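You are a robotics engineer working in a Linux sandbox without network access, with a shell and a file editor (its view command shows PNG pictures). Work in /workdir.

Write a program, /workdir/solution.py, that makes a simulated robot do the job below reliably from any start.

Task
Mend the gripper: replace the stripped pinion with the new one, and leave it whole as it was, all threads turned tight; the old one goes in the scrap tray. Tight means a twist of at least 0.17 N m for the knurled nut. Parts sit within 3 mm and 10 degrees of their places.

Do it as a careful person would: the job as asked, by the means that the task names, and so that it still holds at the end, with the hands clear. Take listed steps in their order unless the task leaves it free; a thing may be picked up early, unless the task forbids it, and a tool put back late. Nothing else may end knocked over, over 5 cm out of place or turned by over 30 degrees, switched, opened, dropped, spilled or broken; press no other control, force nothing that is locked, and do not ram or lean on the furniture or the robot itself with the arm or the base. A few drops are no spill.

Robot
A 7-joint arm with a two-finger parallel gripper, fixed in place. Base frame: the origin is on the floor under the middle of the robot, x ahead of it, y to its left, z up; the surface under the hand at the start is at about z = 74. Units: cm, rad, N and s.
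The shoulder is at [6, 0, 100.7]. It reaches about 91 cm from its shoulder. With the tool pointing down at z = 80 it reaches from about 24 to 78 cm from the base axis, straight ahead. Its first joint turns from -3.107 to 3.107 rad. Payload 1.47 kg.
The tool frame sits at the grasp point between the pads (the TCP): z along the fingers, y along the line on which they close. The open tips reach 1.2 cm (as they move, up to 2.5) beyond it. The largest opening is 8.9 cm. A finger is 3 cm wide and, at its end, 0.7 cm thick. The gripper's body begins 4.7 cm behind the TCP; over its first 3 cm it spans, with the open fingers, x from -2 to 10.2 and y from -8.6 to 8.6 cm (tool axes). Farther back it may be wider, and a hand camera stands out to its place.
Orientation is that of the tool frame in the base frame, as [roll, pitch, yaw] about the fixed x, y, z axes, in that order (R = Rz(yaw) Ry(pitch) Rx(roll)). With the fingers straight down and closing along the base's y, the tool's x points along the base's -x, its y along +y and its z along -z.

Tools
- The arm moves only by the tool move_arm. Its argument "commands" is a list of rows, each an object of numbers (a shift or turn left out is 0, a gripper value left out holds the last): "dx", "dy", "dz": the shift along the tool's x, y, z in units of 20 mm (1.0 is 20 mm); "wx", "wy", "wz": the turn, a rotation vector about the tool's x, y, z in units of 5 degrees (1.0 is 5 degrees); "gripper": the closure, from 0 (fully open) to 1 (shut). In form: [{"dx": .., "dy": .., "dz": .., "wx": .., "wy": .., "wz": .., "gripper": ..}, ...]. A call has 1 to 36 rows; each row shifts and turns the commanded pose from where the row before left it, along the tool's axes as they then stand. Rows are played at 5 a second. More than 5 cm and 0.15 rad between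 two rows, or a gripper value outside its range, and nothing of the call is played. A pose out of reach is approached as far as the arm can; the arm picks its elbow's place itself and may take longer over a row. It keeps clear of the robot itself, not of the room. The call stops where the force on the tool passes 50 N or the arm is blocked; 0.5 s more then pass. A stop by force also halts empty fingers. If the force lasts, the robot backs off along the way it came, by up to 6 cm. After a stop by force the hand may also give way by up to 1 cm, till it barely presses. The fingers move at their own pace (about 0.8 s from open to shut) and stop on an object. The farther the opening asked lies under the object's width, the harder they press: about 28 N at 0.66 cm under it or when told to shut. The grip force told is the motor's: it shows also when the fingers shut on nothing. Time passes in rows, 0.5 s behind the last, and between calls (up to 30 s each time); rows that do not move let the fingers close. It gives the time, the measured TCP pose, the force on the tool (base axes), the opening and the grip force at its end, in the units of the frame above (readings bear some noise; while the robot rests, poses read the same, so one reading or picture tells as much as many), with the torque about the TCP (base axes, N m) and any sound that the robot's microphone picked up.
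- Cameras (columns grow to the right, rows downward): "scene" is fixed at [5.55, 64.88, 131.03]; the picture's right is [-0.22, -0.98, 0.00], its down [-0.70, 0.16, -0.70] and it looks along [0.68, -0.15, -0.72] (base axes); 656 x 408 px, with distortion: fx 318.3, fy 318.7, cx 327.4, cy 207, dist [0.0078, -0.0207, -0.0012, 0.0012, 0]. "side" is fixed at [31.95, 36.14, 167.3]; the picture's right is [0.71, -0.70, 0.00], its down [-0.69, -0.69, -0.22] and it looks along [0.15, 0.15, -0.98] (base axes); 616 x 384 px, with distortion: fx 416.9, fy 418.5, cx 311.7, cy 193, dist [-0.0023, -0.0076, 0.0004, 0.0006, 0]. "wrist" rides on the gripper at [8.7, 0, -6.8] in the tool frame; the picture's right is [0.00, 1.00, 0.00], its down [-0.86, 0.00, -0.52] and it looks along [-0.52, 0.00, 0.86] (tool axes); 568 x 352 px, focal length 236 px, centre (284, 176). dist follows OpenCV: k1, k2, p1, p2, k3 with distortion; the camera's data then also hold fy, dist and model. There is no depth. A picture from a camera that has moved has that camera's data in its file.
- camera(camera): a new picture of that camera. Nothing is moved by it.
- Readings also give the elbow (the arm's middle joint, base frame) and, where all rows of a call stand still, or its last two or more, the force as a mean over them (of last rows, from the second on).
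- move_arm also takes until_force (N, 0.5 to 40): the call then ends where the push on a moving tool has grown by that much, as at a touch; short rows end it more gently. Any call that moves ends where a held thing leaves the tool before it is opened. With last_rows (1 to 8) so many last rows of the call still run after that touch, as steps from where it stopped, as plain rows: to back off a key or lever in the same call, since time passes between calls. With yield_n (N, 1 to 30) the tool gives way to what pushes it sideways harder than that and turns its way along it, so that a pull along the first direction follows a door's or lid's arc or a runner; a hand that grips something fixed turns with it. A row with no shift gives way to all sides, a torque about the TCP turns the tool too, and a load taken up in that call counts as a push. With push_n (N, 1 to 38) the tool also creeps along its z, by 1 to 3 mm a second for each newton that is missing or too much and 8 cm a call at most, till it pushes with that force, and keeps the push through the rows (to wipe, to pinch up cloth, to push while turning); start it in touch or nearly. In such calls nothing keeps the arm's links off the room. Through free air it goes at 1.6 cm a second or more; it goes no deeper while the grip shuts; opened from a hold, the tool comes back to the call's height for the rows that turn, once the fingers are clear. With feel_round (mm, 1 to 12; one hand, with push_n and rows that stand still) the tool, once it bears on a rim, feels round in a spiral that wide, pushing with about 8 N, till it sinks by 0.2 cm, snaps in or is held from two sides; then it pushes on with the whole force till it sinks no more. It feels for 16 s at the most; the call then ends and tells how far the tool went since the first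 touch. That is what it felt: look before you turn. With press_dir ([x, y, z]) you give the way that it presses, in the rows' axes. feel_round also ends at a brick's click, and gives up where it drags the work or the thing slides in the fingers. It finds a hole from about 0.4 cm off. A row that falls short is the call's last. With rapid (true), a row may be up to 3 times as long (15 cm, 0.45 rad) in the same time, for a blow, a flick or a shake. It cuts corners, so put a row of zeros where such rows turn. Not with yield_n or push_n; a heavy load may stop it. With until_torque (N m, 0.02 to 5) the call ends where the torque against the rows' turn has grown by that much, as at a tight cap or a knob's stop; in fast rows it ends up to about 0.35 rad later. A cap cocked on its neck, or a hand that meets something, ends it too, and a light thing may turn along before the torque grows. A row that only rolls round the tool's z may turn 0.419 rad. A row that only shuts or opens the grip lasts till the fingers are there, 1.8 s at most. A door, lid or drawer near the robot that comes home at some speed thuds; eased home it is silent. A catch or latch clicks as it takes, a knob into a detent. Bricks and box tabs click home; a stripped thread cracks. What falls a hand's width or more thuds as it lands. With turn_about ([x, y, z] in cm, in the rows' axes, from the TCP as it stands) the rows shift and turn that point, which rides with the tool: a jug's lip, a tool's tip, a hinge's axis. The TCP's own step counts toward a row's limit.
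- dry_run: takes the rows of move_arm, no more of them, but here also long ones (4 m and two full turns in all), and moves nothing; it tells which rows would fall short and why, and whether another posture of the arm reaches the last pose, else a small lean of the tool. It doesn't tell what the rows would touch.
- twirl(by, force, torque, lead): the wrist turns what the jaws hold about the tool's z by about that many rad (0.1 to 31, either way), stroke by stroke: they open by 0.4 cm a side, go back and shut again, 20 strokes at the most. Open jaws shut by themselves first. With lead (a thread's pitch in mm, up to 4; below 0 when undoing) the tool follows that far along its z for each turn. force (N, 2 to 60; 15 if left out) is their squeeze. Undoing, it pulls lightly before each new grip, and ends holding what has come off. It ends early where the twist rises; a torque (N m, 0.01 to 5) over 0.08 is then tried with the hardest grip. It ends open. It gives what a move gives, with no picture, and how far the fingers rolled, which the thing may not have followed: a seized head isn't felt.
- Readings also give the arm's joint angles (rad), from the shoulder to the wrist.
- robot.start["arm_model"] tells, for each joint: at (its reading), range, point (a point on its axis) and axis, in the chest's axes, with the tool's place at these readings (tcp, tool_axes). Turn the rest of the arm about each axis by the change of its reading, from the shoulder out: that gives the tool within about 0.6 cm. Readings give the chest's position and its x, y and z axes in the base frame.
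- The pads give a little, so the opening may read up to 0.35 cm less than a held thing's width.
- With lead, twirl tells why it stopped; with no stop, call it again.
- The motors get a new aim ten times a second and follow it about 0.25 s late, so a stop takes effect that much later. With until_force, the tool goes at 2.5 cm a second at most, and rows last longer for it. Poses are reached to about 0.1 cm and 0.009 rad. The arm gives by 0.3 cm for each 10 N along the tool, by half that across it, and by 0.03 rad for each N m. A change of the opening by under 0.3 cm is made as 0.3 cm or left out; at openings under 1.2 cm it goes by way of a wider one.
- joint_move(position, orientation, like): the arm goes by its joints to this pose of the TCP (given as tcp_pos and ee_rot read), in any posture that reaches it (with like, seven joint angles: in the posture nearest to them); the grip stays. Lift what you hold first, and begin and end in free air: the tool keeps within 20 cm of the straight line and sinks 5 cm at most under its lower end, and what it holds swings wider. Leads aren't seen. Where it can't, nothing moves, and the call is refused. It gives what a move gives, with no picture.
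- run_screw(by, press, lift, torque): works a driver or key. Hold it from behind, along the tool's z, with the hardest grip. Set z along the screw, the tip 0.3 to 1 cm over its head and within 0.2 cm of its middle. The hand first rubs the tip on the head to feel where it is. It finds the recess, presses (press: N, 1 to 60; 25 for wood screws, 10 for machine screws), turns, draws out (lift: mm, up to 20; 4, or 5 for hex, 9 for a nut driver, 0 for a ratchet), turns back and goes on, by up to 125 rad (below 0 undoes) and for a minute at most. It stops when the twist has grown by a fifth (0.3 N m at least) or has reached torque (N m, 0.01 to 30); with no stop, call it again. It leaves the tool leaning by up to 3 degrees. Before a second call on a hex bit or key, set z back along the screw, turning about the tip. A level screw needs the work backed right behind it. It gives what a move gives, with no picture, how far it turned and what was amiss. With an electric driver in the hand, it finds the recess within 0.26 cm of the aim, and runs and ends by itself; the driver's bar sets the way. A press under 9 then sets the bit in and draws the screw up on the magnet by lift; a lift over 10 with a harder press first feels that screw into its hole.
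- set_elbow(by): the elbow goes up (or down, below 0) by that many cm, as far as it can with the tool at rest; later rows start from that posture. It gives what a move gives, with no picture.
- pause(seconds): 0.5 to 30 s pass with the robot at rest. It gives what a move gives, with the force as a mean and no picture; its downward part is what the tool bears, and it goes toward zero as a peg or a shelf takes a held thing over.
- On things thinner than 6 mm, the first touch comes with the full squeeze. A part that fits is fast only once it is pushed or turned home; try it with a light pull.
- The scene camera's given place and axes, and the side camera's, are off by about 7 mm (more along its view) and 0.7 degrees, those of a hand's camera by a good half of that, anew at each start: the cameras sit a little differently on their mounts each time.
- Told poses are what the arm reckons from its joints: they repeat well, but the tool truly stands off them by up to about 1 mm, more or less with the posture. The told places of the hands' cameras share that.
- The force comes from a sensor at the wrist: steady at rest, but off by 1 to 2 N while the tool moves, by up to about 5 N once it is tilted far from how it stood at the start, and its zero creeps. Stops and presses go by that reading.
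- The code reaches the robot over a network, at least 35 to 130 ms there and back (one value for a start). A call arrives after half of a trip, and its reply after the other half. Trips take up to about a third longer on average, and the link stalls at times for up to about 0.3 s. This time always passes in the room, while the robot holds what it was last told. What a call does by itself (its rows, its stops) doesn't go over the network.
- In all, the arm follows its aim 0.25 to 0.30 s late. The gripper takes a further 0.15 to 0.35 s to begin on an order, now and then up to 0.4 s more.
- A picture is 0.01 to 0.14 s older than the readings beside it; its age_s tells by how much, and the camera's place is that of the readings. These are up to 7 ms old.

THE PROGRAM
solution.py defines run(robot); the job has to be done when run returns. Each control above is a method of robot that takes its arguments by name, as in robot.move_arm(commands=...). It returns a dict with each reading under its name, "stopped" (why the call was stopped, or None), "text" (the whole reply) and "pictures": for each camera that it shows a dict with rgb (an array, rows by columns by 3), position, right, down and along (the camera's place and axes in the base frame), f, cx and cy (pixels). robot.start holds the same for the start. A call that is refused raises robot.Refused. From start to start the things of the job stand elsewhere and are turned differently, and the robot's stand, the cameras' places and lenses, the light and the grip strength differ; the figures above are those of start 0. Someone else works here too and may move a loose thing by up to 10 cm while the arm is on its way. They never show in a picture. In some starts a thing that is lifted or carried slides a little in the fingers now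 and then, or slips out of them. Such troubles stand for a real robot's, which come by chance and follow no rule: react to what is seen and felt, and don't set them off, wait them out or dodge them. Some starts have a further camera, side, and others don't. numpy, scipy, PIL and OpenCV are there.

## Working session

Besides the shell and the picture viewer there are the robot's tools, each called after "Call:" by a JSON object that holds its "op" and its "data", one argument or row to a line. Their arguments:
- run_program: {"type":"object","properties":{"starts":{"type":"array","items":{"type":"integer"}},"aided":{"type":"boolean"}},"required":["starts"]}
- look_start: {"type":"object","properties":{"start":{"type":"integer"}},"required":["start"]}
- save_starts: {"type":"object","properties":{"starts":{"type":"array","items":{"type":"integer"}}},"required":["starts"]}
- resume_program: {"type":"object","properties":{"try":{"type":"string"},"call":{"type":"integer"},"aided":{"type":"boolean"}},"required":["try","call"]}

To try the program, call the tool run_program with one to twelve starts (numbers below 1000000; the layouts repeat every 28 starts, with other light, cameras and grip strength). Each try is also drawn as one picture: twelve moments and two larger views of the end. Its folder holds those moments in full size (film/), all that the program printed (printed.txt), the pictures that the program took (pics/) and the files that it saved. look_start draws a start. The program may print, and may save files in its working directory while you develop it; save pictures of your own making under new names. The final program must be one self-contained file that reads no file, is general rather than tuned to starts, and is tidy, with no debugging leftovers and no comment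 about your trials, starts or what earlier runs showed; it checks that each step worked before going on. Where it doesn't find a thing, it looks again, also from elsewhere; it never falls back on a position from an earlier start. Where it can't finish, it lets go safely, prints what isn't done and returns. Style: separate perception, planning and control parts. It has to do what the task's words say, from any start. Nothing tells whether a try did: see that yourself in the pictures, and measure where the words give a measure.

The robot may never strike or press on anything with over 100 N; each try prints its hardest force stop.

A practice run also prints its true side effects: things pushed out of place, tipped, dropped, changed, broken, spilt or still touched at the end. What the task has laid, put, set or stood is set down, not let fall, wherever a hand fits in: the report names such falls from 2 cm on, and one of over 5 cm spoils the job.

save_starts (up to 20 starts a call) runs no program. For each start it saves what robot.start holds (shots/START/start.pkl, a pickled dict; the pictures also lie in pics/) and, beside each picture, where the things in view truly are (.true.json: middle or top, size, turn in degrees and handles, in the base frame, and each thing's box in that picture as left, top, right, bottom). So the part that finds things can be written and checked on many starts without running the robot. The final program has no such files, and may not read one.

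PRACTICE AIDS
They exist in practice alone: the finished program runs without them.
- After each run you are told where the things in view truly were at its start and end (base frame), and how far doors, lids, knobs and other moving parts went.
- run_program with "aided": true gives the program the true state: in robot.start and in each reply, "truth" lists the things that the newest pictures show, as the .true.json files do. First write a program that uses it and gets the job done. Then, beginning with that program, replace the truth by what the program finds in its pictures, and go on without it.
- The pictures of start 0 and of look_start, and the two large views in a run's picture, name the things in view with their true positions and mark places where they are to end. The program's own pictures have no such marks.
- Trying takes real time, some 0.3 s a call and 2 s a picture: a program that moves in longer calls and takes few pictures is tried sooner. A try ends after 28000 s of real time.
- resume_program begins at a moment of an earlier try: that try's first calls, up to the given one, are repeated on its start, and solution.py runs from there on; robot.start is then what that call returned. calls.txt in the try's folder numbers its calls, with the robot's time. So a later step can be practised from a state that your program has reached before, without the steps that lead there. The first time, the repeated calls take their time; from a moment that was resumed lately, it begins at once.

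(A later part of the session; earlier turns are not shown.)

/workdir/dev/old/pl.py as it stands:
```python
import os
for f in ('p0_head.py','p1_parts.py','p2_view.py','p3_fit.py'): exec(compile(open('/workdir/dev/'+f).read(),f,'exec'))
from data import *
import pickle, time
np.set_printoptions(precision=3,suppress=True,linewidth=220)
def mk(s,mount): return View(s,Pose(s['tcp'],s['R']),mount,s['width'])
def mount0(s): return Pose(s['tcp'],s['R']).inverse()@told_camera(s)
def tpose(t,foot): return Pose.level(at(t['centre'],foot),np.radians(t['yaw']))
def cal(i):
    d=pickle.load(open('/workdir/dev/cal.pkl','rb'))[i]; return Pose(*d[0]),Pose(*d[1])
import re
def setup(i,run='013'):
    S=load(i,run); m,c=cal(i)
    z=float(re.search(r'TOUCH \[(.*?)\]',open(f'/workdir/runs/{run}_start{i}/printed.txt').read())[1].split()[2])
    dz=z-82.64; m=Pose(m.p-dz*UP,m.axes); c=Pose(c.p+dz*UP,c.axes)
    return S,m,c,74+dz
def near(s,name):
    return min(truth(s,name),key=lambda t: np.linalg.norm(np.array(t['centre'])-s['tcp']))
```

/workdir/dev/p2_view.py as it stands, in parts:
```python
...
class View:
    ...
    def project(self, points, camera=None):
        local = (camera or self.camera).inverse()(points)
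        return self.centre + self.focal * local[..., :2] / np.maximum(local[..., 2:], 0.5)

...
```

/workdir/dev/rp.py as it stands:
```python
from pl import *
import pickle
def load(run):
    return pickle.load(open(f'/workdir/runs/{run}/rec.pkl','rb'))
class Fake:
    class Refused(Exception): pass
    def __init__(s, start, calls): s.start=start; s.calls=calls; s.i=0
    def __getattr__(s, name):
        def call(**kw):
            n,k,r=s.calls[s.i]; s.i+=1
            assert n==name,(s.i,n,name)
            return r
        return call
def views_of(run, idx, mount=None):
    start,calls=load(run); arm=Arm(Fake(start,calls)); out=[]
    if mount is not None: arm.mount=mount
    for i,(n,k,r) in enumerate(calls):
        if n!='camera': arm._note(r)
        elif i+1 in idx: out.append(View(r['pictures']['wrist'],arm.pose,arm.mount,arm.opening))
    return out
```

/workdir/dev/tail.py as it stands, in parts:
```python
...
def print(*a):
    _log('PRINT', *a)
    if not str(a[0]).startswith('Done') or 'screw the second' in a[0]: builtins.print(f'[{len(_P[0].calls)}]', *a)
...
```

Call:
{"op": "run_program", "data": {
  "starts": [15,25,26,27,1,3,4,7,8,9,10,11],
  "aided": true
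}}

```text
start 15: the program ran to its end; ended at 720 s after 323 calls; force stops 0; side effects: none; picture: runs/017_start15/film.png
truly, at the start (base frame, cm): gripper body middle [50.0, 43.8, 77.0], turned -40.0 degrees; pinion middle [62.4, 31.8, 75.5], turned 179.0 degrees; gripper cover middle [51.3, 45.4, 79.2], turned -40.0 degrees; knurled nut middle [47.0, 49.0, 79.4], turned -40.0 degrees; knurled nut middle [55.6, 41.8, 79.4], turned -40.0 degrees; stripped pinion middle [51.3, 45.4, 78.7], turned -40.0 degrees; scrap tray top [75.5, 33.1, 74.4], turned -45.0 degrees
truly, at the end (base frame, cm): gripper body middle [49.9, 43.8, 77.0], turned -40.0 degrees; pinion middle [51.3, 45.4, 78.7], turned 111.0 degrees; gripper cover middle [51.3, 45.4, 79.2], turned -40.0 degrees; knurled nut middle [47.0, 49.0, 79.4], turned -55.0 degrees; knurled nut middle [55.6, 41.8, 79.4], turned -48.0 degrees; stripped pinion middle [74.8, 32.7, 75.9], turned -5.0 degrees; scrap tray top [75.5, 33.1, 74.4], turned -45.0 degrees; gripper leaflet middle [74.6, 64.4, 87.3], turned -57.0 degrees; scrap tray middle [75.5, 33.1, 75.4], turned -45.0 degrees; yellow plug middle [32.2, 71.5, 74.6], turned -45.0 degrees; yellow air line middle [22.8, 65.9, 74.3]; yellow plug middle [28.4, 75.3, 74.6], turned -45.0 degrees
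[320] Done: screw the second nut tight.

start 25: the program ran to its end; ended at 749 s after 335 calls; force stops 0; side effects: none; picture: runs/017_start25/film.png
truly, at the start (base frame, cm): gripper body middle [34.9, 51.7, 77.0], turned -59.0 degrees; pinion middle [40.3, 31.0, 75.5], turned 146.0 degrees; gripper cover middle [36.7, 52.8, 79.2], turned -59.0 degrees; knurled nut middle [33.8, 57.6, 79.4], turned -59.0 degrees; knurled nut middle [39.5, 48.0, 79.4], turned -59.0 degrees; stripped pinion middle [36.7, 52.8, 78.7], turned -59.0 degrees; scrap tray top [56.5, 42.6, 74.4], turned -161.0 degrees; scrap tray middle [56.5, 42.6, 75.4], turned -161.0 degrees
truly, at the end (base frame, cm): gripper body middle [34.9, 51.7, 77.0], turned -59.0 degrees; pinion middle [36.7, 52.8, 78.7], turned 31.0 degrees; gripper cover middle [36.6, 52.8, 79.2], turned -59.0 degrees; knurled nut middle [33.8, 57.6, 79.4], turned -106.0 degrees; knurled nut middle [39.5, 48.0, 79.4], turned -100.0 degrees; stripped pinion middle [56.6, 42.7, 75.9], turned -37.0 degrees; scrap tray top [56.5, 42.6, 74.4], turned -161.0 degrees; scrap tray middle [56.5, 42.6, 75.4], turned -161.0 degrees; gripper leaflet middle [62.0, 70.7, 87.3], turned -41.0 degrees; yellow plug middle [14.5, 75.0, 74.6], turned -45.0 degrees; yellow air line middle [5.1, 69.5, 74.3]; yellow plug middle [10.7, 78.9, 74.6], turned -45.0 degrees
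[163] Trying again: the new pinion slipped out of the fingers.
[165] Looking for the new pinion.
[332] Done: screw the second nut tight.

start 26: the program ran to its end; ended at 706 s after 306 calls; force stops 0; side effects: none; picture: runs/017_start26/film.png
truly, at the start (base frame, cm): gripper body middle [29.0, 59.0, 77.0], turned -75.0 degrees; pinion middle [51.3, 54.4, 75.5], turned 111.0 degrees; gripper cover middle [31.0, 59.5, 79.2], turned -75.0 degrees; knurled nut middle [29.6, 64.9, 79.4], turned -75.0 degrees; knurled nut middle [32.4, 54.1, 79.4], turned -75.0 degrees; stripped pinion middle [31.0, 59.5, 78.7], turned -75.0 degrees; scrap tray top [44.8, 40.4, 74.4], turned -124.0 degrees; scrap tray middle [44.8, 40.4, 75.4], turned -124.0 degrees
truly, at the end (base frame, cm): gripper body middle [28.9, 58.9, 77.0], turned -75.0 degrees; pinion middle [30.9, 59.5, 78.7], turned -15.0 degrees; gripper cover middle [30.9, 59.5, 79.2], turned -75.0 degrees; knurled nut middle [29.5, 64.9, 79.4], turned -140.0 degrees; knurled nut middle [32.4, 54.0, 79.4], turned -138.0 degrees; stripped pinion middle [45.1, 40.2, 75.9], turned -56.0 degrees; scrap tray top [44.8, 40.4, 74.4], turned -124.0 degrees; scrap tray middle [44.8, 40.4, 75.4], turned -124.0 degrees; gripper leaflet middle [60.0, 74.3, 87.3], turned -42.0 degrees; yellow plug middle [14.5, 82.1, 74.6], turned -45.0 degrees; yellow air line middle [5.1, 76.5, 74.3]; yellow plug middle [10.7, 85.9, 74.6], turned -45.0 degrees; blue plug middle [6.4, 89.5, 74.6], turned -45.0 degrees
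[303] Done: screw the second nut tight.

start 27: the program ran to its end; ended at 802 s after 386 calls; force stops 0; side effects: none; picture: runs/017_start27/film.png
truly, at the start (base frame, cm): gripper body middle [34.2, 57.0, 77.0], turned -56.0 degrees; pinion middle [48.6, 65.8, 75.5], turned -109.0 degrees; gripper cover middle [35.9, 58.2, 79.2], turned -56.0 degrees; knurled nut middle [32.9, 62.9, 79.4], turned -56.0 degrees; knurled nut middle [39.0, 53.5, 79.4], turned -56.0 degrees; stripped pinion middle [35.9, 58.2, 78.7], turned -56.0 degrees; scrap tray top [52.5, 44.5, 74.4], turned -171.0 degrees; yellow air line middle [5.1, 76.5, 74.3]
truly, at the end (base frame, cm): gripper body middle [34.2, 57.0, 77.0], turned -57.0 degrees; pinion middle [35.9, 58.1, 78.7], turned 124.0 degrees; gripper cover middle [35.9, 58.1, 79.2], turned -57.0 degrees; knurled nut middle [31.4, 61.1, 79.9], turned 35.0 degrees; knurled nut middle [39.0, 53.5, 79.4], turned -141.0 degrees; stripped pinion middle [52.7, 44.6, 75.9], turned -34.0 degrees; scrap tray top [52.5, 44.5, 74.4], turned -171.0 degrees; scrap tray middle [52.5, 44.5, 75.4], turned -171.0 degrees; gripper leaflet middle [66.1, 70.0, 87.3], turned -46.0 degrees; yellow plug middle [14.5, 82.1, 74.6], turned -45.0 degrees; yellow air line middle [5.1, 76.5, 74.3]; yellow plug middle [10.7, 85.9, 74.6], turned -45.0 degrees
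[291] Trying again: the knurled nut slipped out of the fingers.
[293] Looking for the knurled nut.
[334] felt
[334] Trying again: the knurled nut slipped out of the fingers.
[336] Looking for the knurled nut.
[383] Giving up: the knurled nut was not found. Not done: screw the second nut tight.

start 1: the program ran to its end; ended at 666 s after 294 calls; force stops 0; side effects: none; picture: runs/017_start1/film.png
truly, at the start (base frame, cm): gripper body middle [29.4, 60.5, 77.0], turned -20.0 degrees; pinion middle [54.2, 31.3, 75.5], turned -119.0 degrees; gripper cover middle [30.2, 62.5, 79.2], turned -20.0 degrees; knurled nut middle [24.9, 64.4, 79.4], turned -20.0 degrees; knurled nut middle [35.4, 60.5, 79.4], turned -20.0 degrees; stripped pinion middle [30.2, 62.5, 78.7], turned -20.0 degrees; scrap tray top [53.5, 52.7, 74.4], turned -154.0 degrees
truly, at the end (base frame, cm): gripper body middle [29.4, 60.5, 77.0], turned -20.0 degrees; pinion middle [30.1, 62.4, 78.7], turned -170.0 degrees; gripper cover middle [30.1, 62.5, 79.2], turned -20.0 degrees; knurled nut middle [24.9, 64.4, 79.4], turned -40.0 degrees; knurled nut middle [35.4, 60.5, 79.4], turned -28.0 degrees; stripped pinion middle [53.4, 51.6, 75.9], turned 6.0 degrees; scrap tray top [53.5, 52.7, 74.4], turned -154.0 degrees; yellow plug middle [18.0, 78.6, 74.6], turned -45.0 degrees; yellow air line middle [8.7, 73.0, 74.3]; scrap tray middle [53.5, 52.7, 75.4], turned -154.0 degrees; yellow plug middle [14.2, 82.4, 74.6], turned -45.0 degrees; blue plug middle [9.9, 86.0, 74.6], turned -45.0 degrees; gripper leaflet middle [67.6, 71.6, 87.3], turned -57.0 degrees; blue air line middle [0.5, 80.4, 74.3]; blue plug middle [6.1, 89.8, 74.6], turned -45.0 degrees
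[182] felt
[291] Done: screw the second nut tight.

start 3: the program ran to its end; ended at 765 s after 338 calls; force stops 0; side effects: none; picture: runs/017_start3/film.png
truly, at the start (base frame, cm): gripper body middle [40.4, 53.5, 77.0], turned -91.0 degrees; pinion middle [50.7, 34.3, 75.5], turned -67.0 degrees; gripper cover middle [42.5, 53.5, 79.2], turned -91.0 degrees; knurled nut middle [42.6, 59.1, 79.4], turned -91.0 degrees; knurled nut middle [42.4, 47.9, 79.4], turned -91.0 degrees; stripped pinion middle [42.5, 53.5, 78.7], turned -91.0 degrees; scrap tray top [42.1, 25.7, 74.4], turned -122.0 degrees; yellow air line middle [5.1, 69.5, 74.3]; scrap tray middle [42.1, 25.7, 75.4], turned -122.0 degrees; yellow plug middle [14.5, 75.0, 74.6], turned -45.0 degrees
truly, at the end (base frame, cm): gripper body middle [40.4, 53.5, 77.0], turned -91.0 degrees; pinion middle [42.5, 53.4, 78.7], turned 151.0 degrees; gripper cover middle [42.5, 53.5, 79.2], turned -91.0 degrees; knurled nut middle [42.5, 59.1, 79.4], turned 25.0 degrees; knurled nut middle [42.4, 47.9, 79.4], turned 164.0 degrees; stripped pinion middle [42.5, 25.5, 75.9], turned -72.0 degrees; scrap tray top [42.1, 25.7, 74.4], turned -121.0 degrees; gripper leaflet middle [60.6, 70.6, 87.3], turned -49.0 degrees; scrap tray middle [42.1, 25.7, 75.4], turned -121.0 degrees; yellow plug middle [14.5, 75.0, 74.6], turned -45.0 degrees
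[153] Trying again: stopped in row 3: the held thing left the tool; the commanded pose is now the measured one.
[153] Also, the new pinion slipped out of the fingers.
[154] Looking for the new pinion.
[335] Done: screw the second nut tight.

start 4: the program ran to its end; ended at 695 s after 306 calls; force stops 0; side effects: none; picture: runs/017_start4/film.png
truly, at the start (base frame, cm): gripper body middle [47.8, 14.9, 77.0], turned -75.0 degrees; pinion middle [73.3, 5.1, 75.5], turned 47.0 degrees; gripper cover middle [49.8, 15.4, 79.2], turned -75.0 degrees; knurled nut middle [48.4, 20.8, 79.4], turned -75.0 degrees; knurled nut middle [51.3, 10.0, 79.4], turned -75.0 degrees; stripped pinion middle [49.8, 15.4, 78.7], turned -75.0 degrees; scrap tray top [60.0, -6.8, 74.4], turned -112.0 degrees; scrap tray middle [60.0, -6.8, 75.4], turned -112.0 degrees; yellow air line middle [47.7, 50.5, 74.3]
truly, at the end (base frame, cm): gripper body middle [47.7, 14.9, 77.0], turned -75.0 degrees; pinion middle [49.7, 15.4, 78.7], turned -74.0 degrees; gripper cover middle [49.7, 15.4, 79.2], turned -75.0 degrees; knurled nut middle [48.3, 20.8, 79.4], turned -96.0 degrees; knurled nut middle [51.2, 10.0, 79.4], turned 95.0 degrees; stripped pinion middle [60.3, -6.8, 75.9], turned -61.0 degrees; scrap tray top [60.0, -6.8, 74.4], turned -112.0 degrees; scrap tray middle [60.0, -6.8, 75.4], turned -112.0 degrees; yellow plug middle [58.3, 47.8, 74.6], turned -90.0 degrees; yellow air line middle [47.7, 50.5, 74.3]; yellow plug middle [58.3, 53.2, 74.6], turned -90.0 degrees; gripper leaflet middle [91.1, 2.7, 87.3], turned -90.0 degrees
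[303] Done: screw the second nut tight.

start 7: the program ran to its end; ended at 759 s after 339 calls; force stops 0; side effects: none; picture: runs/017_start7/film.png
truly, at the start (base frame, cm): gripper body middle [45.3, 32.3, 77.0], turned -40.0 degrees; pinion middle [62.9, 16.3, 75.5], turned -46.0 degrees; gripper cover middle [46.6, 33.9, 79.2], turned -40.0 degrees; knurled nut middle [42.3, 37.5, 79.4], turned -40.0 degrees; knurled nut middle [50.9, 30.2, 79.4], turned -40.0 degrees; stripped pinion middle [46.6, 33.9, 78.7], turned -40.0 degrees; scrap tray top [68.4, 26.0, 74.4], turned -45.0 degrees; yellow air line middle [15.7, 58.9, 74.3]; yellow plug middle [25.1, 64.4, 74.6], turned -45.0 degrees
truly, at the end (base frame, cm): gripper body middle [45.2, 32.2, 77.0], turned -40.0 degrees; pinion middle [46.6, 33.8, 78.7], turned -101.0 degrees; gripper cover middle [46.6, 33.8, 79.2], turned -40.0 degrees; knurled nut middle [42.3, 37.4, 79.4], turned -51.0 degrees; knurled nut middle [50.8, 30.2, 79.4], turned -6.0 degrees; stripped pinion middle [68.6, 25.9, 75.9], turned -16.0 degrees; scrap tray top [68.4, 26.0, 74.4], turned -45.0 degrees; scrap tray middle [68.4, 26.0, 75.4], turned -45.0 degrees; gripper leaflet middle [70.0, 52.3, 87.3], turned -52.0 degrees; yellow plug middle [25.1, 64.4, 74.6], turned -45.0 degrees
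[59] Trying again: stopped in row 11: the held thing left the tool; the commanded pose is now the measured one.
[59] Also, the knurled nut slipped out of the fingers.
[61] Looking for the knurled nut.
[336] Done: screw the second nut tight.

start 8: the program ran to its end; ended at 774 s after 365 calls; force stops 0; side effects: none; picture: runs/017_start8/film.png
truly, at the start (base frame, cm): gripper body middle [31.3, 44.7, 77.0], turned -14.0 degrees; pinion middle [44.3, 64.3, 75.5], turned 141.0 degrees; gripper cover middle [31.9, 46.7, 79.2], turned -14.0 degrees; knurled nut middle [26.4, 48.1, 79.4], turned -14.0 degrees; knurled nut middle [37.3, 45.4, 79.4], turned -14.0 degrees; stripped pinion middle [31.9, 46.7, 78.7], turned -14.0 degrees; scrap tray top [55.1, 46.2, 74.4], turned -56.0 degrees; blue carriage middle [69.9, 10.5, 75.2], turned -57.0 degrees; coil spring middle [72.1, 22.3, 76.7], turned -45.0 degrees
truly, at the end (base frame, cm): gripper body middle [31.3, 44.6, 77.0], turned -14.0 degrees; pinion middle [31.8, 46.6, 78.7], turned 76.0 degrees; gripper cover middle [31.8, 46.7, 79.2], turned -13.0 degrees; knurled nut middle [26.4, 48.0, 79.4], turned -15.0 degrees; knurled nut middle [37.3, 45.3, 79.4], turned -6.0 degrees; stripped pinion middle [55.5, 47.1, 75.9], turned -33.0 degrees; scrap tray top [55.1, 46.2, 74.4], turned -56.0 degrees; scrap tray middle [55.1, 46.2, 75.4], turned -56.0 degrees; yellow plug middle [14.5, 75.0, 74.6], turned -45.0 degrees; gripper leaflet middle [65.9, 66.6, 87.3], turned -44.0 degrees; yellow air line middle [5.1, 69.5, 74.3]; yellow plug middle [10.7, 78.9, 74.6], turned -45.0 degrees
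[362] Done: screw the second nut tight.

start 9: the program ran to its end; ended at 695 s after 308 calls; force stops 0; side effects: none; picture: runs/017_start9/film.png
truly, at the start (base frame, cm): gripper body middle [40.6, 47.3, 77.0], turned -58.0 degrees; pinion middle [60.2, 21.1, 75.5], turned 173.0 degrees; gripper cover middle [42.3, 48.4, 79.2], turned -58.0 degrees; knurled nut middle [39.4, 53.2, 79.4], turned -58.0 degrees; knurled nut middle [45.3, 43.7, 79.4], turned -58.0 degrees; stripped pinion middle [42.3, 48.4, 78.7], turned -58.0 degrees; scrap tray top [63.0, 34.9, 74.4], turned 130.0 degrees; scrap tray middle [63.0, 34.9, 75.4], turned 130.0 degrees
truly, at the end (base frame, cm): gripper body middle [40.5, 47.3, 77.0], turned -59.0 degrees; pinion middle [42.3, 48.4, 78.7], turned 92.0 degrees; gripper cover middle [42.3, 48.4, 79.2], turned -58.0 degrees; knurled nut middle [39.4, 53.1, 79.4], turned -96.0 degrees; knurled nut middle [45.2, 43.6, 79.4], turned -86.0 degrees; stripped pinion middle [63.4, 35.9, 75.9], turned -42.0 degrees; gripper leaflet middle [70.2, 58.6, 87.3], turned -39.0 degrees; scrap tray middle [63.0, 34.9, 75.4], turned 130.0 degrees; yellow plug middle [21.6, 68.0, 74.6], turned -45.0 degrees; yellow air line middle [12.2, 62.4, 74.3]; yellow plug middle [17.8, 71.8, 74.6], turned -45.0 degrees; blue plug middle [13.4, 75.4, 74.6], turned -45.0 degrees
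[190] felt
[305] Done: screw the second nut tight.

start 10: the program ran to its end; ended at 722 s after 321 calls; force stops 0; side effects: none; picture: runs/017_start10/film.png
truly, at the start (base frame, cm): gripper body middle [42.8, 40.2, 77.0], turned -42.0 degrees; pinion middle [46.4, 23.3, 75.5], turned 45.0 degrees; gripper cover middle [44.2, 41.7, 79.2], turned -42.0 degrees; knurled nut middle [40.0, 45.5, 79.4], turned -42.0 degrees; knurled nut middle [48.4, 38.0, 79.4], turned -42.0 degrees; stripped pinion middle [44.2, 41.7, 78.7], turned -42.0 degrees; scrap tray top [61.4, 33.1, 74.4], turned -45.0 degrees; scrap tray middle [61.4, 33.1, 75.4], turned -45.0 degrees
truly, at the end (base frame, cm): gripper body middle [42.7, 40.1, 77.0], turned -42.0 degrees; pinion middle [44.1, 41.6, 78.7], turned -42.0 degrees; gripper cover middle [44.1, 41.6, 79.2], turned -42.0 degrees; knurled nut middle [39.9, 45.3, 79.4], turned -58.0 degrees; knurled nut middle [48.3, 37.9, 79.4], turned -59.0 degrees; stripped pinion middle [61.5, 33.0, 75.9], turned -18.0 degrees; scrap tray top [61.4, 33.1, 74.4], turned -45.0 degrees; scrap tray middle [61.4, 33.1, 75.4], turned -45.0 degrees; gripper leaflet middle [61.0, 67.3, 87.3], turned -32.0 degrees; coil spring middle [75.7, 18.8, 76.7], turned -45.0 degrees
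[171] Trying again: stopped in row 3: the held thing left the tool; the commanded pose is now the measured one.
[171] Also, the cover slipped out of the fingers.
[172] Looking for the cover.
[215] felt
[318] Done: screw the second nut tight.

start 11: the program ran to its end; ended at 704 s after 305 calls; force stops 0; side effects: none; picture: runs/017_start11/film.png
truly, at the start (base frame, cm): gripper body middle [43.0, 53.3, 77.0], turned -42.0 degrees; pinion middle [54.4, 45.7, 75.5], turned 11.0 degrees; gripper cover middle [44.4, 54.9, 79.2], turned -42.0 degrees; knurled nut middle [40.2, 58.6, 79.4], turned -42.0 degrees; knurled nut middle [48.6, 51.2, 79.4], turned -42.0 degrees; stripped pinion middle [44.4, 54.9, 78.7], turned -42.0 degrees; scrap tray top [68.4, 40.2, 74.4], turned -45.0 degrees; yellow air line middle [15.7, 73.0, 74.3]; yellow plug middle [25.1, 78.6, 74.6], turned -45.0 degrees
truly, at the end (base frame, cm): gripper body middle [43.0, 53.3, 77.0], turned -41.0 degrees; pinion middle [44.4, 54.8, 78.7], turned -71.0 degrees; gripper cover middle [44.4, 54.8, 79.2], turned -42.0 degrees; knurled nut middle [40.2, 58.5, 79.4], turned -65.0 degrees; knurled nut middle [48.6, 51.1, 79.4], turned -59.0 degrees; stripped pinion middle [67.9, 39.6, 75.9], turned -22.0 degrees; scrap tray top [68.4, 40.2, 74.4], turned -45.0 degrees; gripper leaflet middle [67.9, 68.7, 87.3], turned -39.0 degrees; scrap tray middle [68.4, 40.2, 75.4], turned -45.0 degrees; yellow plug middle [25.1, 78.6, 74.6], turned -45.0 degrees; yellow air line middle [15.7, 73.0, 74.3]; yellow plug middle [21.3, 82.4, 74.6], turned -45.0 degrees
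[170] felt
[302] Done: screw the second nut tight.
```

```bash
cd /workdir/runs && awk -F'[][ ]' '$2>=280' 017_start27/log.txt | cut -c1-230 | grep -v 'move_arm 16 ' | head -90
```

```text
[280 593]     move_arm 13 {'until_force': 8} [40.43, 45.12, 79.06] q7 -1.497 F [0.2, 0.1, 0.0] T 0.02 w 4.03    
[281 593] track knurled nut True [40.44 45.05 74.05] yaw 144.1 lean 0.0 e1.00 | true-est [-0.04  0.05 -0.1 ] yaw 37.0 tilt 0
[282 594]     move_arm 4  [40.4, 45.02, 79.05] q7 -1.499 F [0.1, 0.0, -0.1] T 0.01 w 4.03    
[283 596]     move_arm 4  [40.49, 45.07, 79.02] q7 -1.499 F [0.2, 0.1, -0.2] T 0.01 w 4.03    
[284 597]     move_arm 4  [40.44, 45.09, 79.03] q7 -1.497 F [0.2, 0.2, 0.1] T 0.01 w 4.03    
[285 599]     move_arm 4  [40.4, 44.99, 79.02] q7 -1.497 F [0.2, 0.1, 0.1] T 0.02 w 4.03    
[286 600]     move_arm 4  [40.43, 45.09, 79.01] q7 -1.497 F [0.1, -0.1, 0.0] T 0.01 w 4.03    
[287 602]     move_arm 4  [40.51, 45.01, 79.06] q7 -1.499 F [0.0, 0.0, 0.1] T 0.0 w 4.03    
[287 602] settled tip err (hand axes) [0.079, 0.001, 0.044] target foot [40.444, 45.054, 76.104] yaw 2.5184
[288 604]     move_arm 6 {'until_force': 6} [40.4, 45.06, 76.74] q7 -1.487 F [0.1, 0.0, 0.1] T 0.01 w 4.03    
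[289 604] track knurled nut True [40.42 45.04 74.05] yaw 144.1 lean 0.0 e1.00 | true-est [-0.02  0.06 -0.1 ] yaw 37.0 tilt 0
[290 605]     move_arm 1  [40.4, 45.07, 76.75] q7 -1.487 F [0.1, 0.0, 0.0] T 0.01 w 2.31    
[291 608]     move_arm 13 {'until_force': 8} [40.38, 45.12, 79.05] q7 -1.492 F [0.1, 0.2, -0.1] T 0.02 w 0.0  stopped in row 12: the held thing left the tool; the command  
[291 608] PRINT Trying again: the knurled nut slipped out of the fingers.
[292 609]     move_arm 1  [40.37, 45.12, 79.05] q7 -1.492 F [0.2, 0.1, -0.1] T 0.01 w 3.2    
[293 611]     move_arm 4  [40.32, 45.12, 85.03] q7 -1.51 F [0.1, 0.0, 0.0] T 0.01 w 3.2    
[293 611] PRINT Looking for the knurled nut.
[294 612]     move_arm 1  [40.32, 45.12, 85.01] q7 -1.51 F [0.0, 0.1, 0.0] T 0.01 w 8.89    
[295 614]     move_arm 6  [36.0, 58.19, 85.12] q7 -1.48 F [0.0, -0.1, -0.1] T 0.01 w 8.89    
[296 616]     move_arm 8  [36.0, 58.14, 105.05] q7 -1.517 F [0.2, 0.2, -0.2] T 0.01 w 8.89    
[297 618]     move_arm 7  [36.79, 40.31, 105.05] q7 -1.979 F [0.3, 0.0, -0.2] T 0.0 w 8.89    
[302 626] guesses knurled nut [array([40.95, 46.25, 74.05])] s0.67 s0.83 s0.40 s0.38 s0.37 s0.36 s0.33 s0.46 | true-est [-0.15 -0.05  0.2 ] yaw 12.0 tilt 43
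[303 629]     move_arm 7  [36.0, 58.24, 105.1] q7 2.046 F [0.1, 0.1, 0.0] T 0.01 w 8.89    
[304 635]     move_arm 28  [35.99, 58.14, 88.16] q7 -1.314 F [-0.1, 0.0, 0.0] T 0.02 w 8.89    
[305 637]     move_arm 6  [40.93, 46.24, 87.99] q7 -1.309 F [0.0, 0.1, -0.1] T 0.02 w 8.89    
[307 639]     move_arm 6  [35.98, 58.21, 87.95] q7 -1.325 F [0.0, 0.2, -0.1] T 0.01 w 8.89    
[308 644]     move_arm 24  [35.99, 58.14, 88.01] q7 1.672 F [-0.1, 0.0, -0.2] T 0.03 w 8.89    
[309 646]     move_arm 6  [40.96, 46.27, 88.07] q7 1.655 F [-0.2, 0.2, 0.0] T 0.01 w 8.89    
[310 646] identify knurled nut True guess [40.95 46.25 74.05] [40.95 46.25 74.2 ] yaw 144.1 lean 0.0 s0.89 s0.76 s0.77 s0.77 s0.77 s0.77 s0.77 s0.77 s0.76 e0.68 | true-est [-0.15 -0.05  0.05] yaw 12.0 tilt 43
[311 648]     move_arm 6  [35.91, 58.2, 88.03] q7 1.672 F [0.0, 0.2, -0.1] T 0.03 w 8.89    
[312 654]     move_arm 24  [35.91, 58.25, 85.07] q7 -1.3 F [-0.1, 0.2, -0.1] T 0.02 w 8.89    
[313 656]     move_arm 6  [40.98, 46.2, 85.02] q7 -1.288 F [-0.2, 0.0, -0.2] T 0.03 w 4.0    
[314 656] track knurled nut True [41.01 46.23 74.2 ] yaw 144.1 lean 0.0 e0.62 | true-est [-0.21 -0.03  0.05] yaw 12.0 tilt 43
[315 659]     move_arm 13 {'until_force': 8} [40.94, 46.25, 79.28] q7 -1.239 F [0.1, 0.2, 0.0] T 0.02 w 4.0    
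[316 659] track knurled nut True [41.04 46.21 74.2 ] yaw 144.1 lean 0.0 e0.60 | true-est [-0.24 -0.01  0.05] yaw 12.0 tilt 43
[317 661]     move_arm 4  [41.1, 46.22, 79.33] q7 -1.241 F [0.0, 0.3, -0.3] T 0.02 w 4.0    
[318 662]     move_arm 4  [41.0, 46.18, 79.31] q7 -1.241 F [0.0, 0.1, 0.1] T 0.01 w 4.0    
[319 664]     move_arm 4  [41.07, 46.14, 79.27] q7 -1.25 F [0.0, 0.4, 0.0] T 0.02 w 4.0    
[320 665]     move_arm 4  [41.05, 46.27, 79.36] q7 -1.241 F [-0.1, 0.0, -0.1] T 0.02 w 4.0    
[321 666]     move_arm 4  [41.03, 46.2, 79.28] q7 -1.241 F [-0.1, 0.3, -0.1] T 0.02 w 4.0    
[321 666] settled tip err (hand axes) [-0.003, -0.01, -0.027] target foot [41.036, 46.214, 76.253] yaw 2.5238
[322 668]     move_arm 6 {'until_force': 6} [41.04, 46.21, 76.95] q7 -1.22 F [0.1, 0.2, -0.1] T 0.01 w 4.0    
[323 668] track knurled nut True [41.03 46.25 74.2 ] yaw 144.1 lean 0.0 e0.42 s0.64 s0.57 s0.68 s0.70 s0.60 e0.09 e0.12 e0.15 e0.07 e0.07 | true-est [-0.23 -0.05  0.05] yaw 12.0 tilt 43
[324 670]     move_arm 1  [41.05, 46.22, 76.99] q7 -1.223 F [0.0, 0.1, 0.2] T 0.02 w 2.31    
[325 673]     move_arm 13 {'until_force': 8} [41.02, 46.22, 79.46] q7 -1.243 F [0.0, 0.3, -0.5] T 0.02 w 2.31    
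[326 674]     move_arm 3  [41.03, 46.2, 85.06] q7 -1.274 F [0.1, 0.2, -0.6] T 0.02 w 2.31    
[327 676]     move_arm 6  [35.94, 58.24, 85.0] q7 -1.307 F [0.0, 0.1, -0.5] T 0.02 w 2.31    
[328 680]     move_arm 17  [32.93, 62.78, 85.04] q7 0.709 F [0.1, 0.2, -0.3] T 0.02 w 2.29    
[329 680] held knurled nut True d [-0.11 -0.06 -0.  ] [32.9  62.68 82.29] yaw 33.1 lean 0.2 e0.46 | true-est [0.   0.32 0.06] yaw -104.0 tilt 51
[329 680] track cover True [35.97 58.12 78.35] yaw -57.0 lean 0.0 e0.88 | true-est [-0.07 -0.02 -0.05] yaw -57.0 tilt 0
[330 682]     move_arm 5 {'until_force': 6} [32.93, 62.89, 83.54] q7 0.719 F [-0.1, 0.0, -0.2] T 0.01 w 2.29    
[331 684]     move_arm 4  [32.83, 62.85, 83.52] q7 0.712 F [0.1, -0.1, -0.4] T 0.01 w 2.29    
[332 685]     move_arm 4  [32.88, 62.87, 83.53] q7 0.712 F [0.0, 0.3, -0.4] T 0.02 w 2.29    
[332 685] settled tip err (hand axes) [0.013, -0.004, -0.029] target foot [32.848, 62.875, 80.501] yaw 0.5761
[333 687]     move_arm 10 {'until_force': 4} [32.94, 62.83, 82.93] q7 0.712 F [0.5, -0.8, -0.1] T 0.01 w 2.29  stopped in row 6: the force on the tool changed by as much a  
[334 701]     move_arm 10 {'push_n': 6, 'feel_round': 3} [32.88, 62.2, 82.31] q7 0.691 F [0.2, 0.4, 1.4] T 0.01 w 1.48  stopped in row 10: it sank and bears again, or is held from   
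[334 701] PRINT felt
[334 701] PRINT Trying again: the knurled nut slipped out of the fingers.
[335 702]     move_arm 1  [32.88, 62.2, 82.31] q7 0.693 F [0.1, 0.0, 0.0] T 0.01 w 3.17    
[336 704]     move_arm 2  [32.88, 62.23, 85.08] q7 0.686 F [0.1, 0.2, -0.2] T 0.0 w 3.17    
[336 704] PRINT Looking for the knurled nut.
[337 706]     move_arm 1  [32.87, 62.22, 85.04] q7 0.686 F [0.1, 0.1, -0.1] T 0.0 w 8.89    
[338 707]     move_arm 3  [36.02, 58.04, 85.12] q7 0.707 F [-0.1, 0.1, 0.1] T 0.01 w 8.89    
[339 709]     move_arm 8  [36.01, 58.1, 105.06] q7 0.656 F [0.1, 0.1, -0.1] T 0.02 w 8.89    
[340 712]     move_arm 11  [30.44, 56.7, 105.0] q7 2.035 F [0.1, 0.0, 0.1] T 0.01 w 8.89    
[345 720] guesses knurled nut [] e0.67 s0.43 s0.34 s0.37 s0.35 s0.37 s0.45 s0.37 | true-est [-1.4  -1.03 -0.41] yaw 35.0 tilt 90
[346 722]     move_arm 8  [35.89, 58.14, 85.02] q7 -1.724 F [0.1, 0.2, -0.1] T 0.0 w 8.89    
[347 724]     move_arm 8  [35.95, 58.08, 105.12] q7 -1.827 F [0.0, 0.2, -0.2] T 0.01 w 8.89    
[348 726]     move_arm 3  [33.07, 52.82, 105.0] q7 -1.791 F [0.1, 0.2, -0.1] T 0.0 w 8.89    
[353 734] guesses knurled nut [] s0.35 s0.35 s0.43 s0.38 s0.41 | true-est [-1.4  -1.03 -0.41] yaw 35.0 tilt 90
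[354 736]     move_arm 8  [35.96, 58.25, 85.01] q7 2.056 F [0.1, 0.1, 0.0] T 0.0 w 8.89    
[355 738]     move_arm 8  [35.87, 58.25, 105.13] q7 2.037 F [0.0, 0.1, 0.1] T 0.01 w 8.89    
[356 741]     move_arm 8  [15.41, 61.28, 105.01] q7 2.063 F [0.1, 0.2, -0.1] T 0.01 w 8.89    
[361 748] guesses knurled nut [] s0.74 s0.39 s0.27 s0.44 s0.35 s0.37 s0.52 s0.45 s0.36 s0.39 | true-est [-1.4  -1.03 -0.41] yaw 35.0 tilt 90
[362 751]     move_arm 8  [36.04, 58.09, 105.04] q7 -1.82 F [0.1, 0.2, 0.3] T 0.01 w 8.89    
[363 753]     move_arm 8  [35.99, 58.12, 85.0] q7 -1.695 F [-0.1, 0.2, 0.0] T 0.01 w 8.89    
[364 756]     move_arm 8  [35.94, 58.17, 105.06] q7 -1.813 F [0.0, 0.1, -0.1] T 0.01 w 8.89    
[365 758]     move_arm 8  [50.59, 43.08, 105.07] q7 -1.787 F [-0.2, -0.1, -0.2] T 0.01 w 8.89    
[370 766] guesses knurled nut [array([42.94, 54.35, 74.05]), array([38.58, 62.99, 78.35])] s0.49 s0.31 s0.39 s0.50 s0.52 s0.47 s0.35 s0.39 | true-est [-3.94 -0.85  4.6 ] yaw -141.0 tilt 0
[371 768]     move_arm 8  [35.92, 58.12, 104.99] q7 2.056 F [-0.1, 0.1, -0.4] T 0.01 w 8.89    
[372 774]     move_arm 28  [35.98, 58.15, 88.03] q7 -1.3 F [-0.2, 0.1, -0.1] T 0.0 w 8.89    
[373 776]     move_arm 4  [42.95, 54.24, 88.02] q7 -1.312 F [-0.1, 0.2, -0.1] T 0.01 w 8.89    
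[375 778]     move_arm 4  [35.92, 58.17, 88.09] q7 -1.306 F [-0.1, 0.4, -0.1] T 0.01 w 8.89    
[376 783]     move_arm 24  [35.93, 58.2, 88.04] q7 1.686 F [0.2, 0.2, -0.1] T 0.01 w 8.89    
[377 784]     move_arm 4  [42.93, 54.36, 88.11] q7 1.672 F [-0.2, 0.0, -0.1] T 0.0 w 8.89    
[378 784] identify knurled nut False guess [42.94 54.35 74.05] [32.78 62.15 79.56] yaw 33.4 lean 1.5 s0.34 s0.33 s0.33 s0.34 s0.34 s0.33 s0.32 s0.30 s0.33 s0.38 | true-est [-1.4  -1.03 -0.41] yaw 35.0 tilt 90
[379 786]     move_arm 4  [35.96, 58.12, 88.07] q7 1.71 F [-0.1, 0.2, -0.1] T 0.0 w 8.89    
[380 792]     move_arm 25  [38.63, 63.0, 88.07] q7 -1.396 F [0.1, 0.3, -0.2] T 0.0 w 8.89    
[382 798]     move_arm 24  [38.56, 62.98, 88.04] q7 1.674 F [0.0, 0.3, -0.2] T 0.01 w 8.89    
[383 798] identify knurled nut False guess [38.58 62.99 78.35] [32.78 62.15 79.56] yaw 33.4 lean 1.5 s0.40 s0.37 s0.37 s0.35 s0.35 s0.38 s0.38 s0.31 s0.31 e0.19 | true-est [-1.4  -1.03 -0.41] yaw 35.0 tilt 90
```

View /workdir/runs/017_start27/film.png

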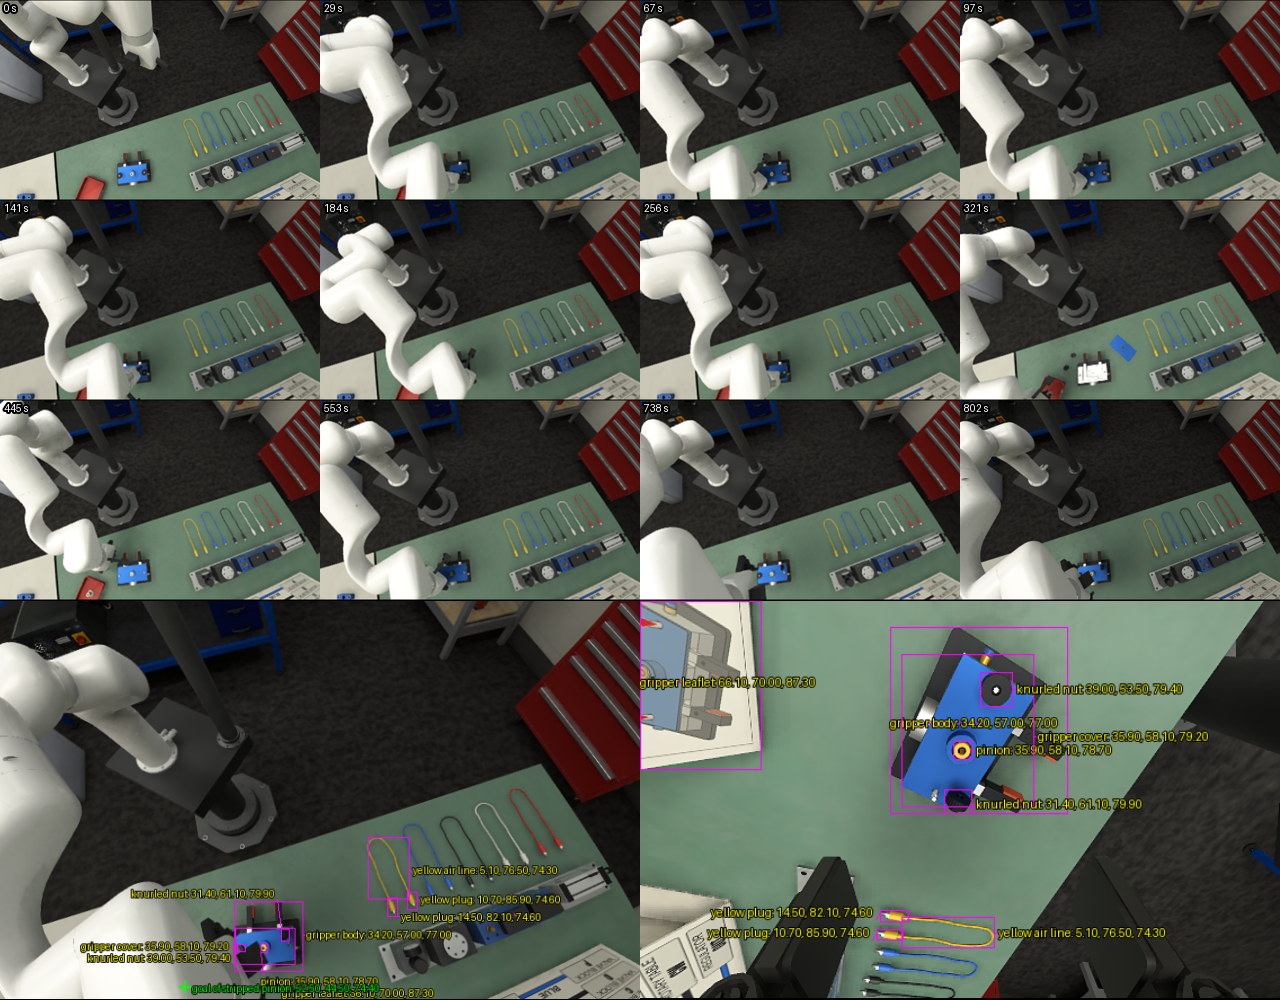

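```bash
cd /workdir/dev && cat > u6.py <<'E'
from rp import *
st,calls=load('017_start27')
idx=[281,289,306,310,314,316,323,329,380,383]
ims=[]
for i in idx:
    while calls[i-1][0]!='camera': i+=1
    r=calls[i-1][2]; v=views_of('017_start27',[i])[0]
    T=[t for t in r['truth'] if t['name']=='knurled nut']; t=min(T,key=lambda t: np.linalg.norm(np.array(t['centre'])-v.hand.p)) if i<370 else max(T,key=lambda t:t['tilt'])
    print(i,t)
    c=v.project(np.array(t['centre'])); im=np.asarray(r['pictures']['wrist']['rgb']); rr=45; k=300/(2*rr)
    M=np.array([[k,0,-(c[0]-rr)*k],[0,k,-(c[1]-rr)*k]]); ims.append(cv2.warpAffine(np.clip((im/255.)**0.6*255,0,255).astype(np.uint8),M,(300,300),flags=cv2.INTER_CUBIC))
cv2.imwrite('/tmp/a.png',np.vstack([np.hstack(ims[i:i+5]) for i in (0,5)])[...,::-1])
E
python3 u6.py | cut -c1-330
```

```text
281 {'name': 'knurled nut', 'centre': [40.4, 45.1, 74.7], 'size': [2.4, 2.4, 1.5], 'yaw': 37.0, 'tilt': 0, 'foot_top_z': [74.0, 75.5]}
289 {'name': 'knurled nut', 'centre': [40.4, 45.1, 74.7], 'size': [2.4, 2.4, 1.5], 'yaw': 37.0, 'tilt': 0, 'foot_top_z': [74.0, 75.5]}
306 {'name': 'knurled nut', 'centre': [39.0, 53.5, 79.4], 'size': [2.4, 2.4, 1.5], 'yaw': -141.0, 'tilt': 0, 'foot_top_z': [78.7, 80.2]}
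310 {'name': 'knurled nut', 'centre': [39.0, 53.5, 79.4], 'size': [2.4, 2.4, 1.5], 'yaw': -141.0, 'tilt': 0, 'foot_top_z': [78.7, 80.2]}
314 {'name': 'knurled nut', 'centre': [39.0, 53.5, 79.4], 'size': [2.4, 2.4, 1.5], 'yaw': -141.0, 'tilt': 0, 'foot_top_z': [78.7, 80.2]}
316 {'name': 'knurled nut', 'centre': [40.8, 46.2, 75.0], 'size': [2.4, 2.4, 1.5], 'yaw': 12.0, 'tilt': 43, 'foot_top_z': [73.3, 76.6]}
323 {'name': 'knurled nut', 'centre': [40.8, 46.2, 75.0], 'size': [2.4, 2.4, 1.5], 'yaw': 12.0, 'tilt': 43, 'foot_top_z': [73.3, 76.6]}
329 {'name': 'knurled nut', 'centre': [32.9, 63.0, 83.1], 'size': [2.4, 2.4, 1.5], 'yaw': -104.0, 'tilt': 51, 'foot_top_z': [81.4, 84.8]}
381 {'name': 'knurled nut', 'centre': [31.4, 61.1, 79.9], 'size': [2.4, 2.4, 1.5], 'yaw': 35.0, 'tilt': 90, 'foot_top_z': [78.2, 81.6]}
383 {'name': 'knurled nut', 'centre': [31.4, 61.1, 79.9], 'size': [2.4, 2.4, 1.5], 'yaw': 35.0, 'tilt': 90, 'foot_top_z': [78.2, 81.6]}
```

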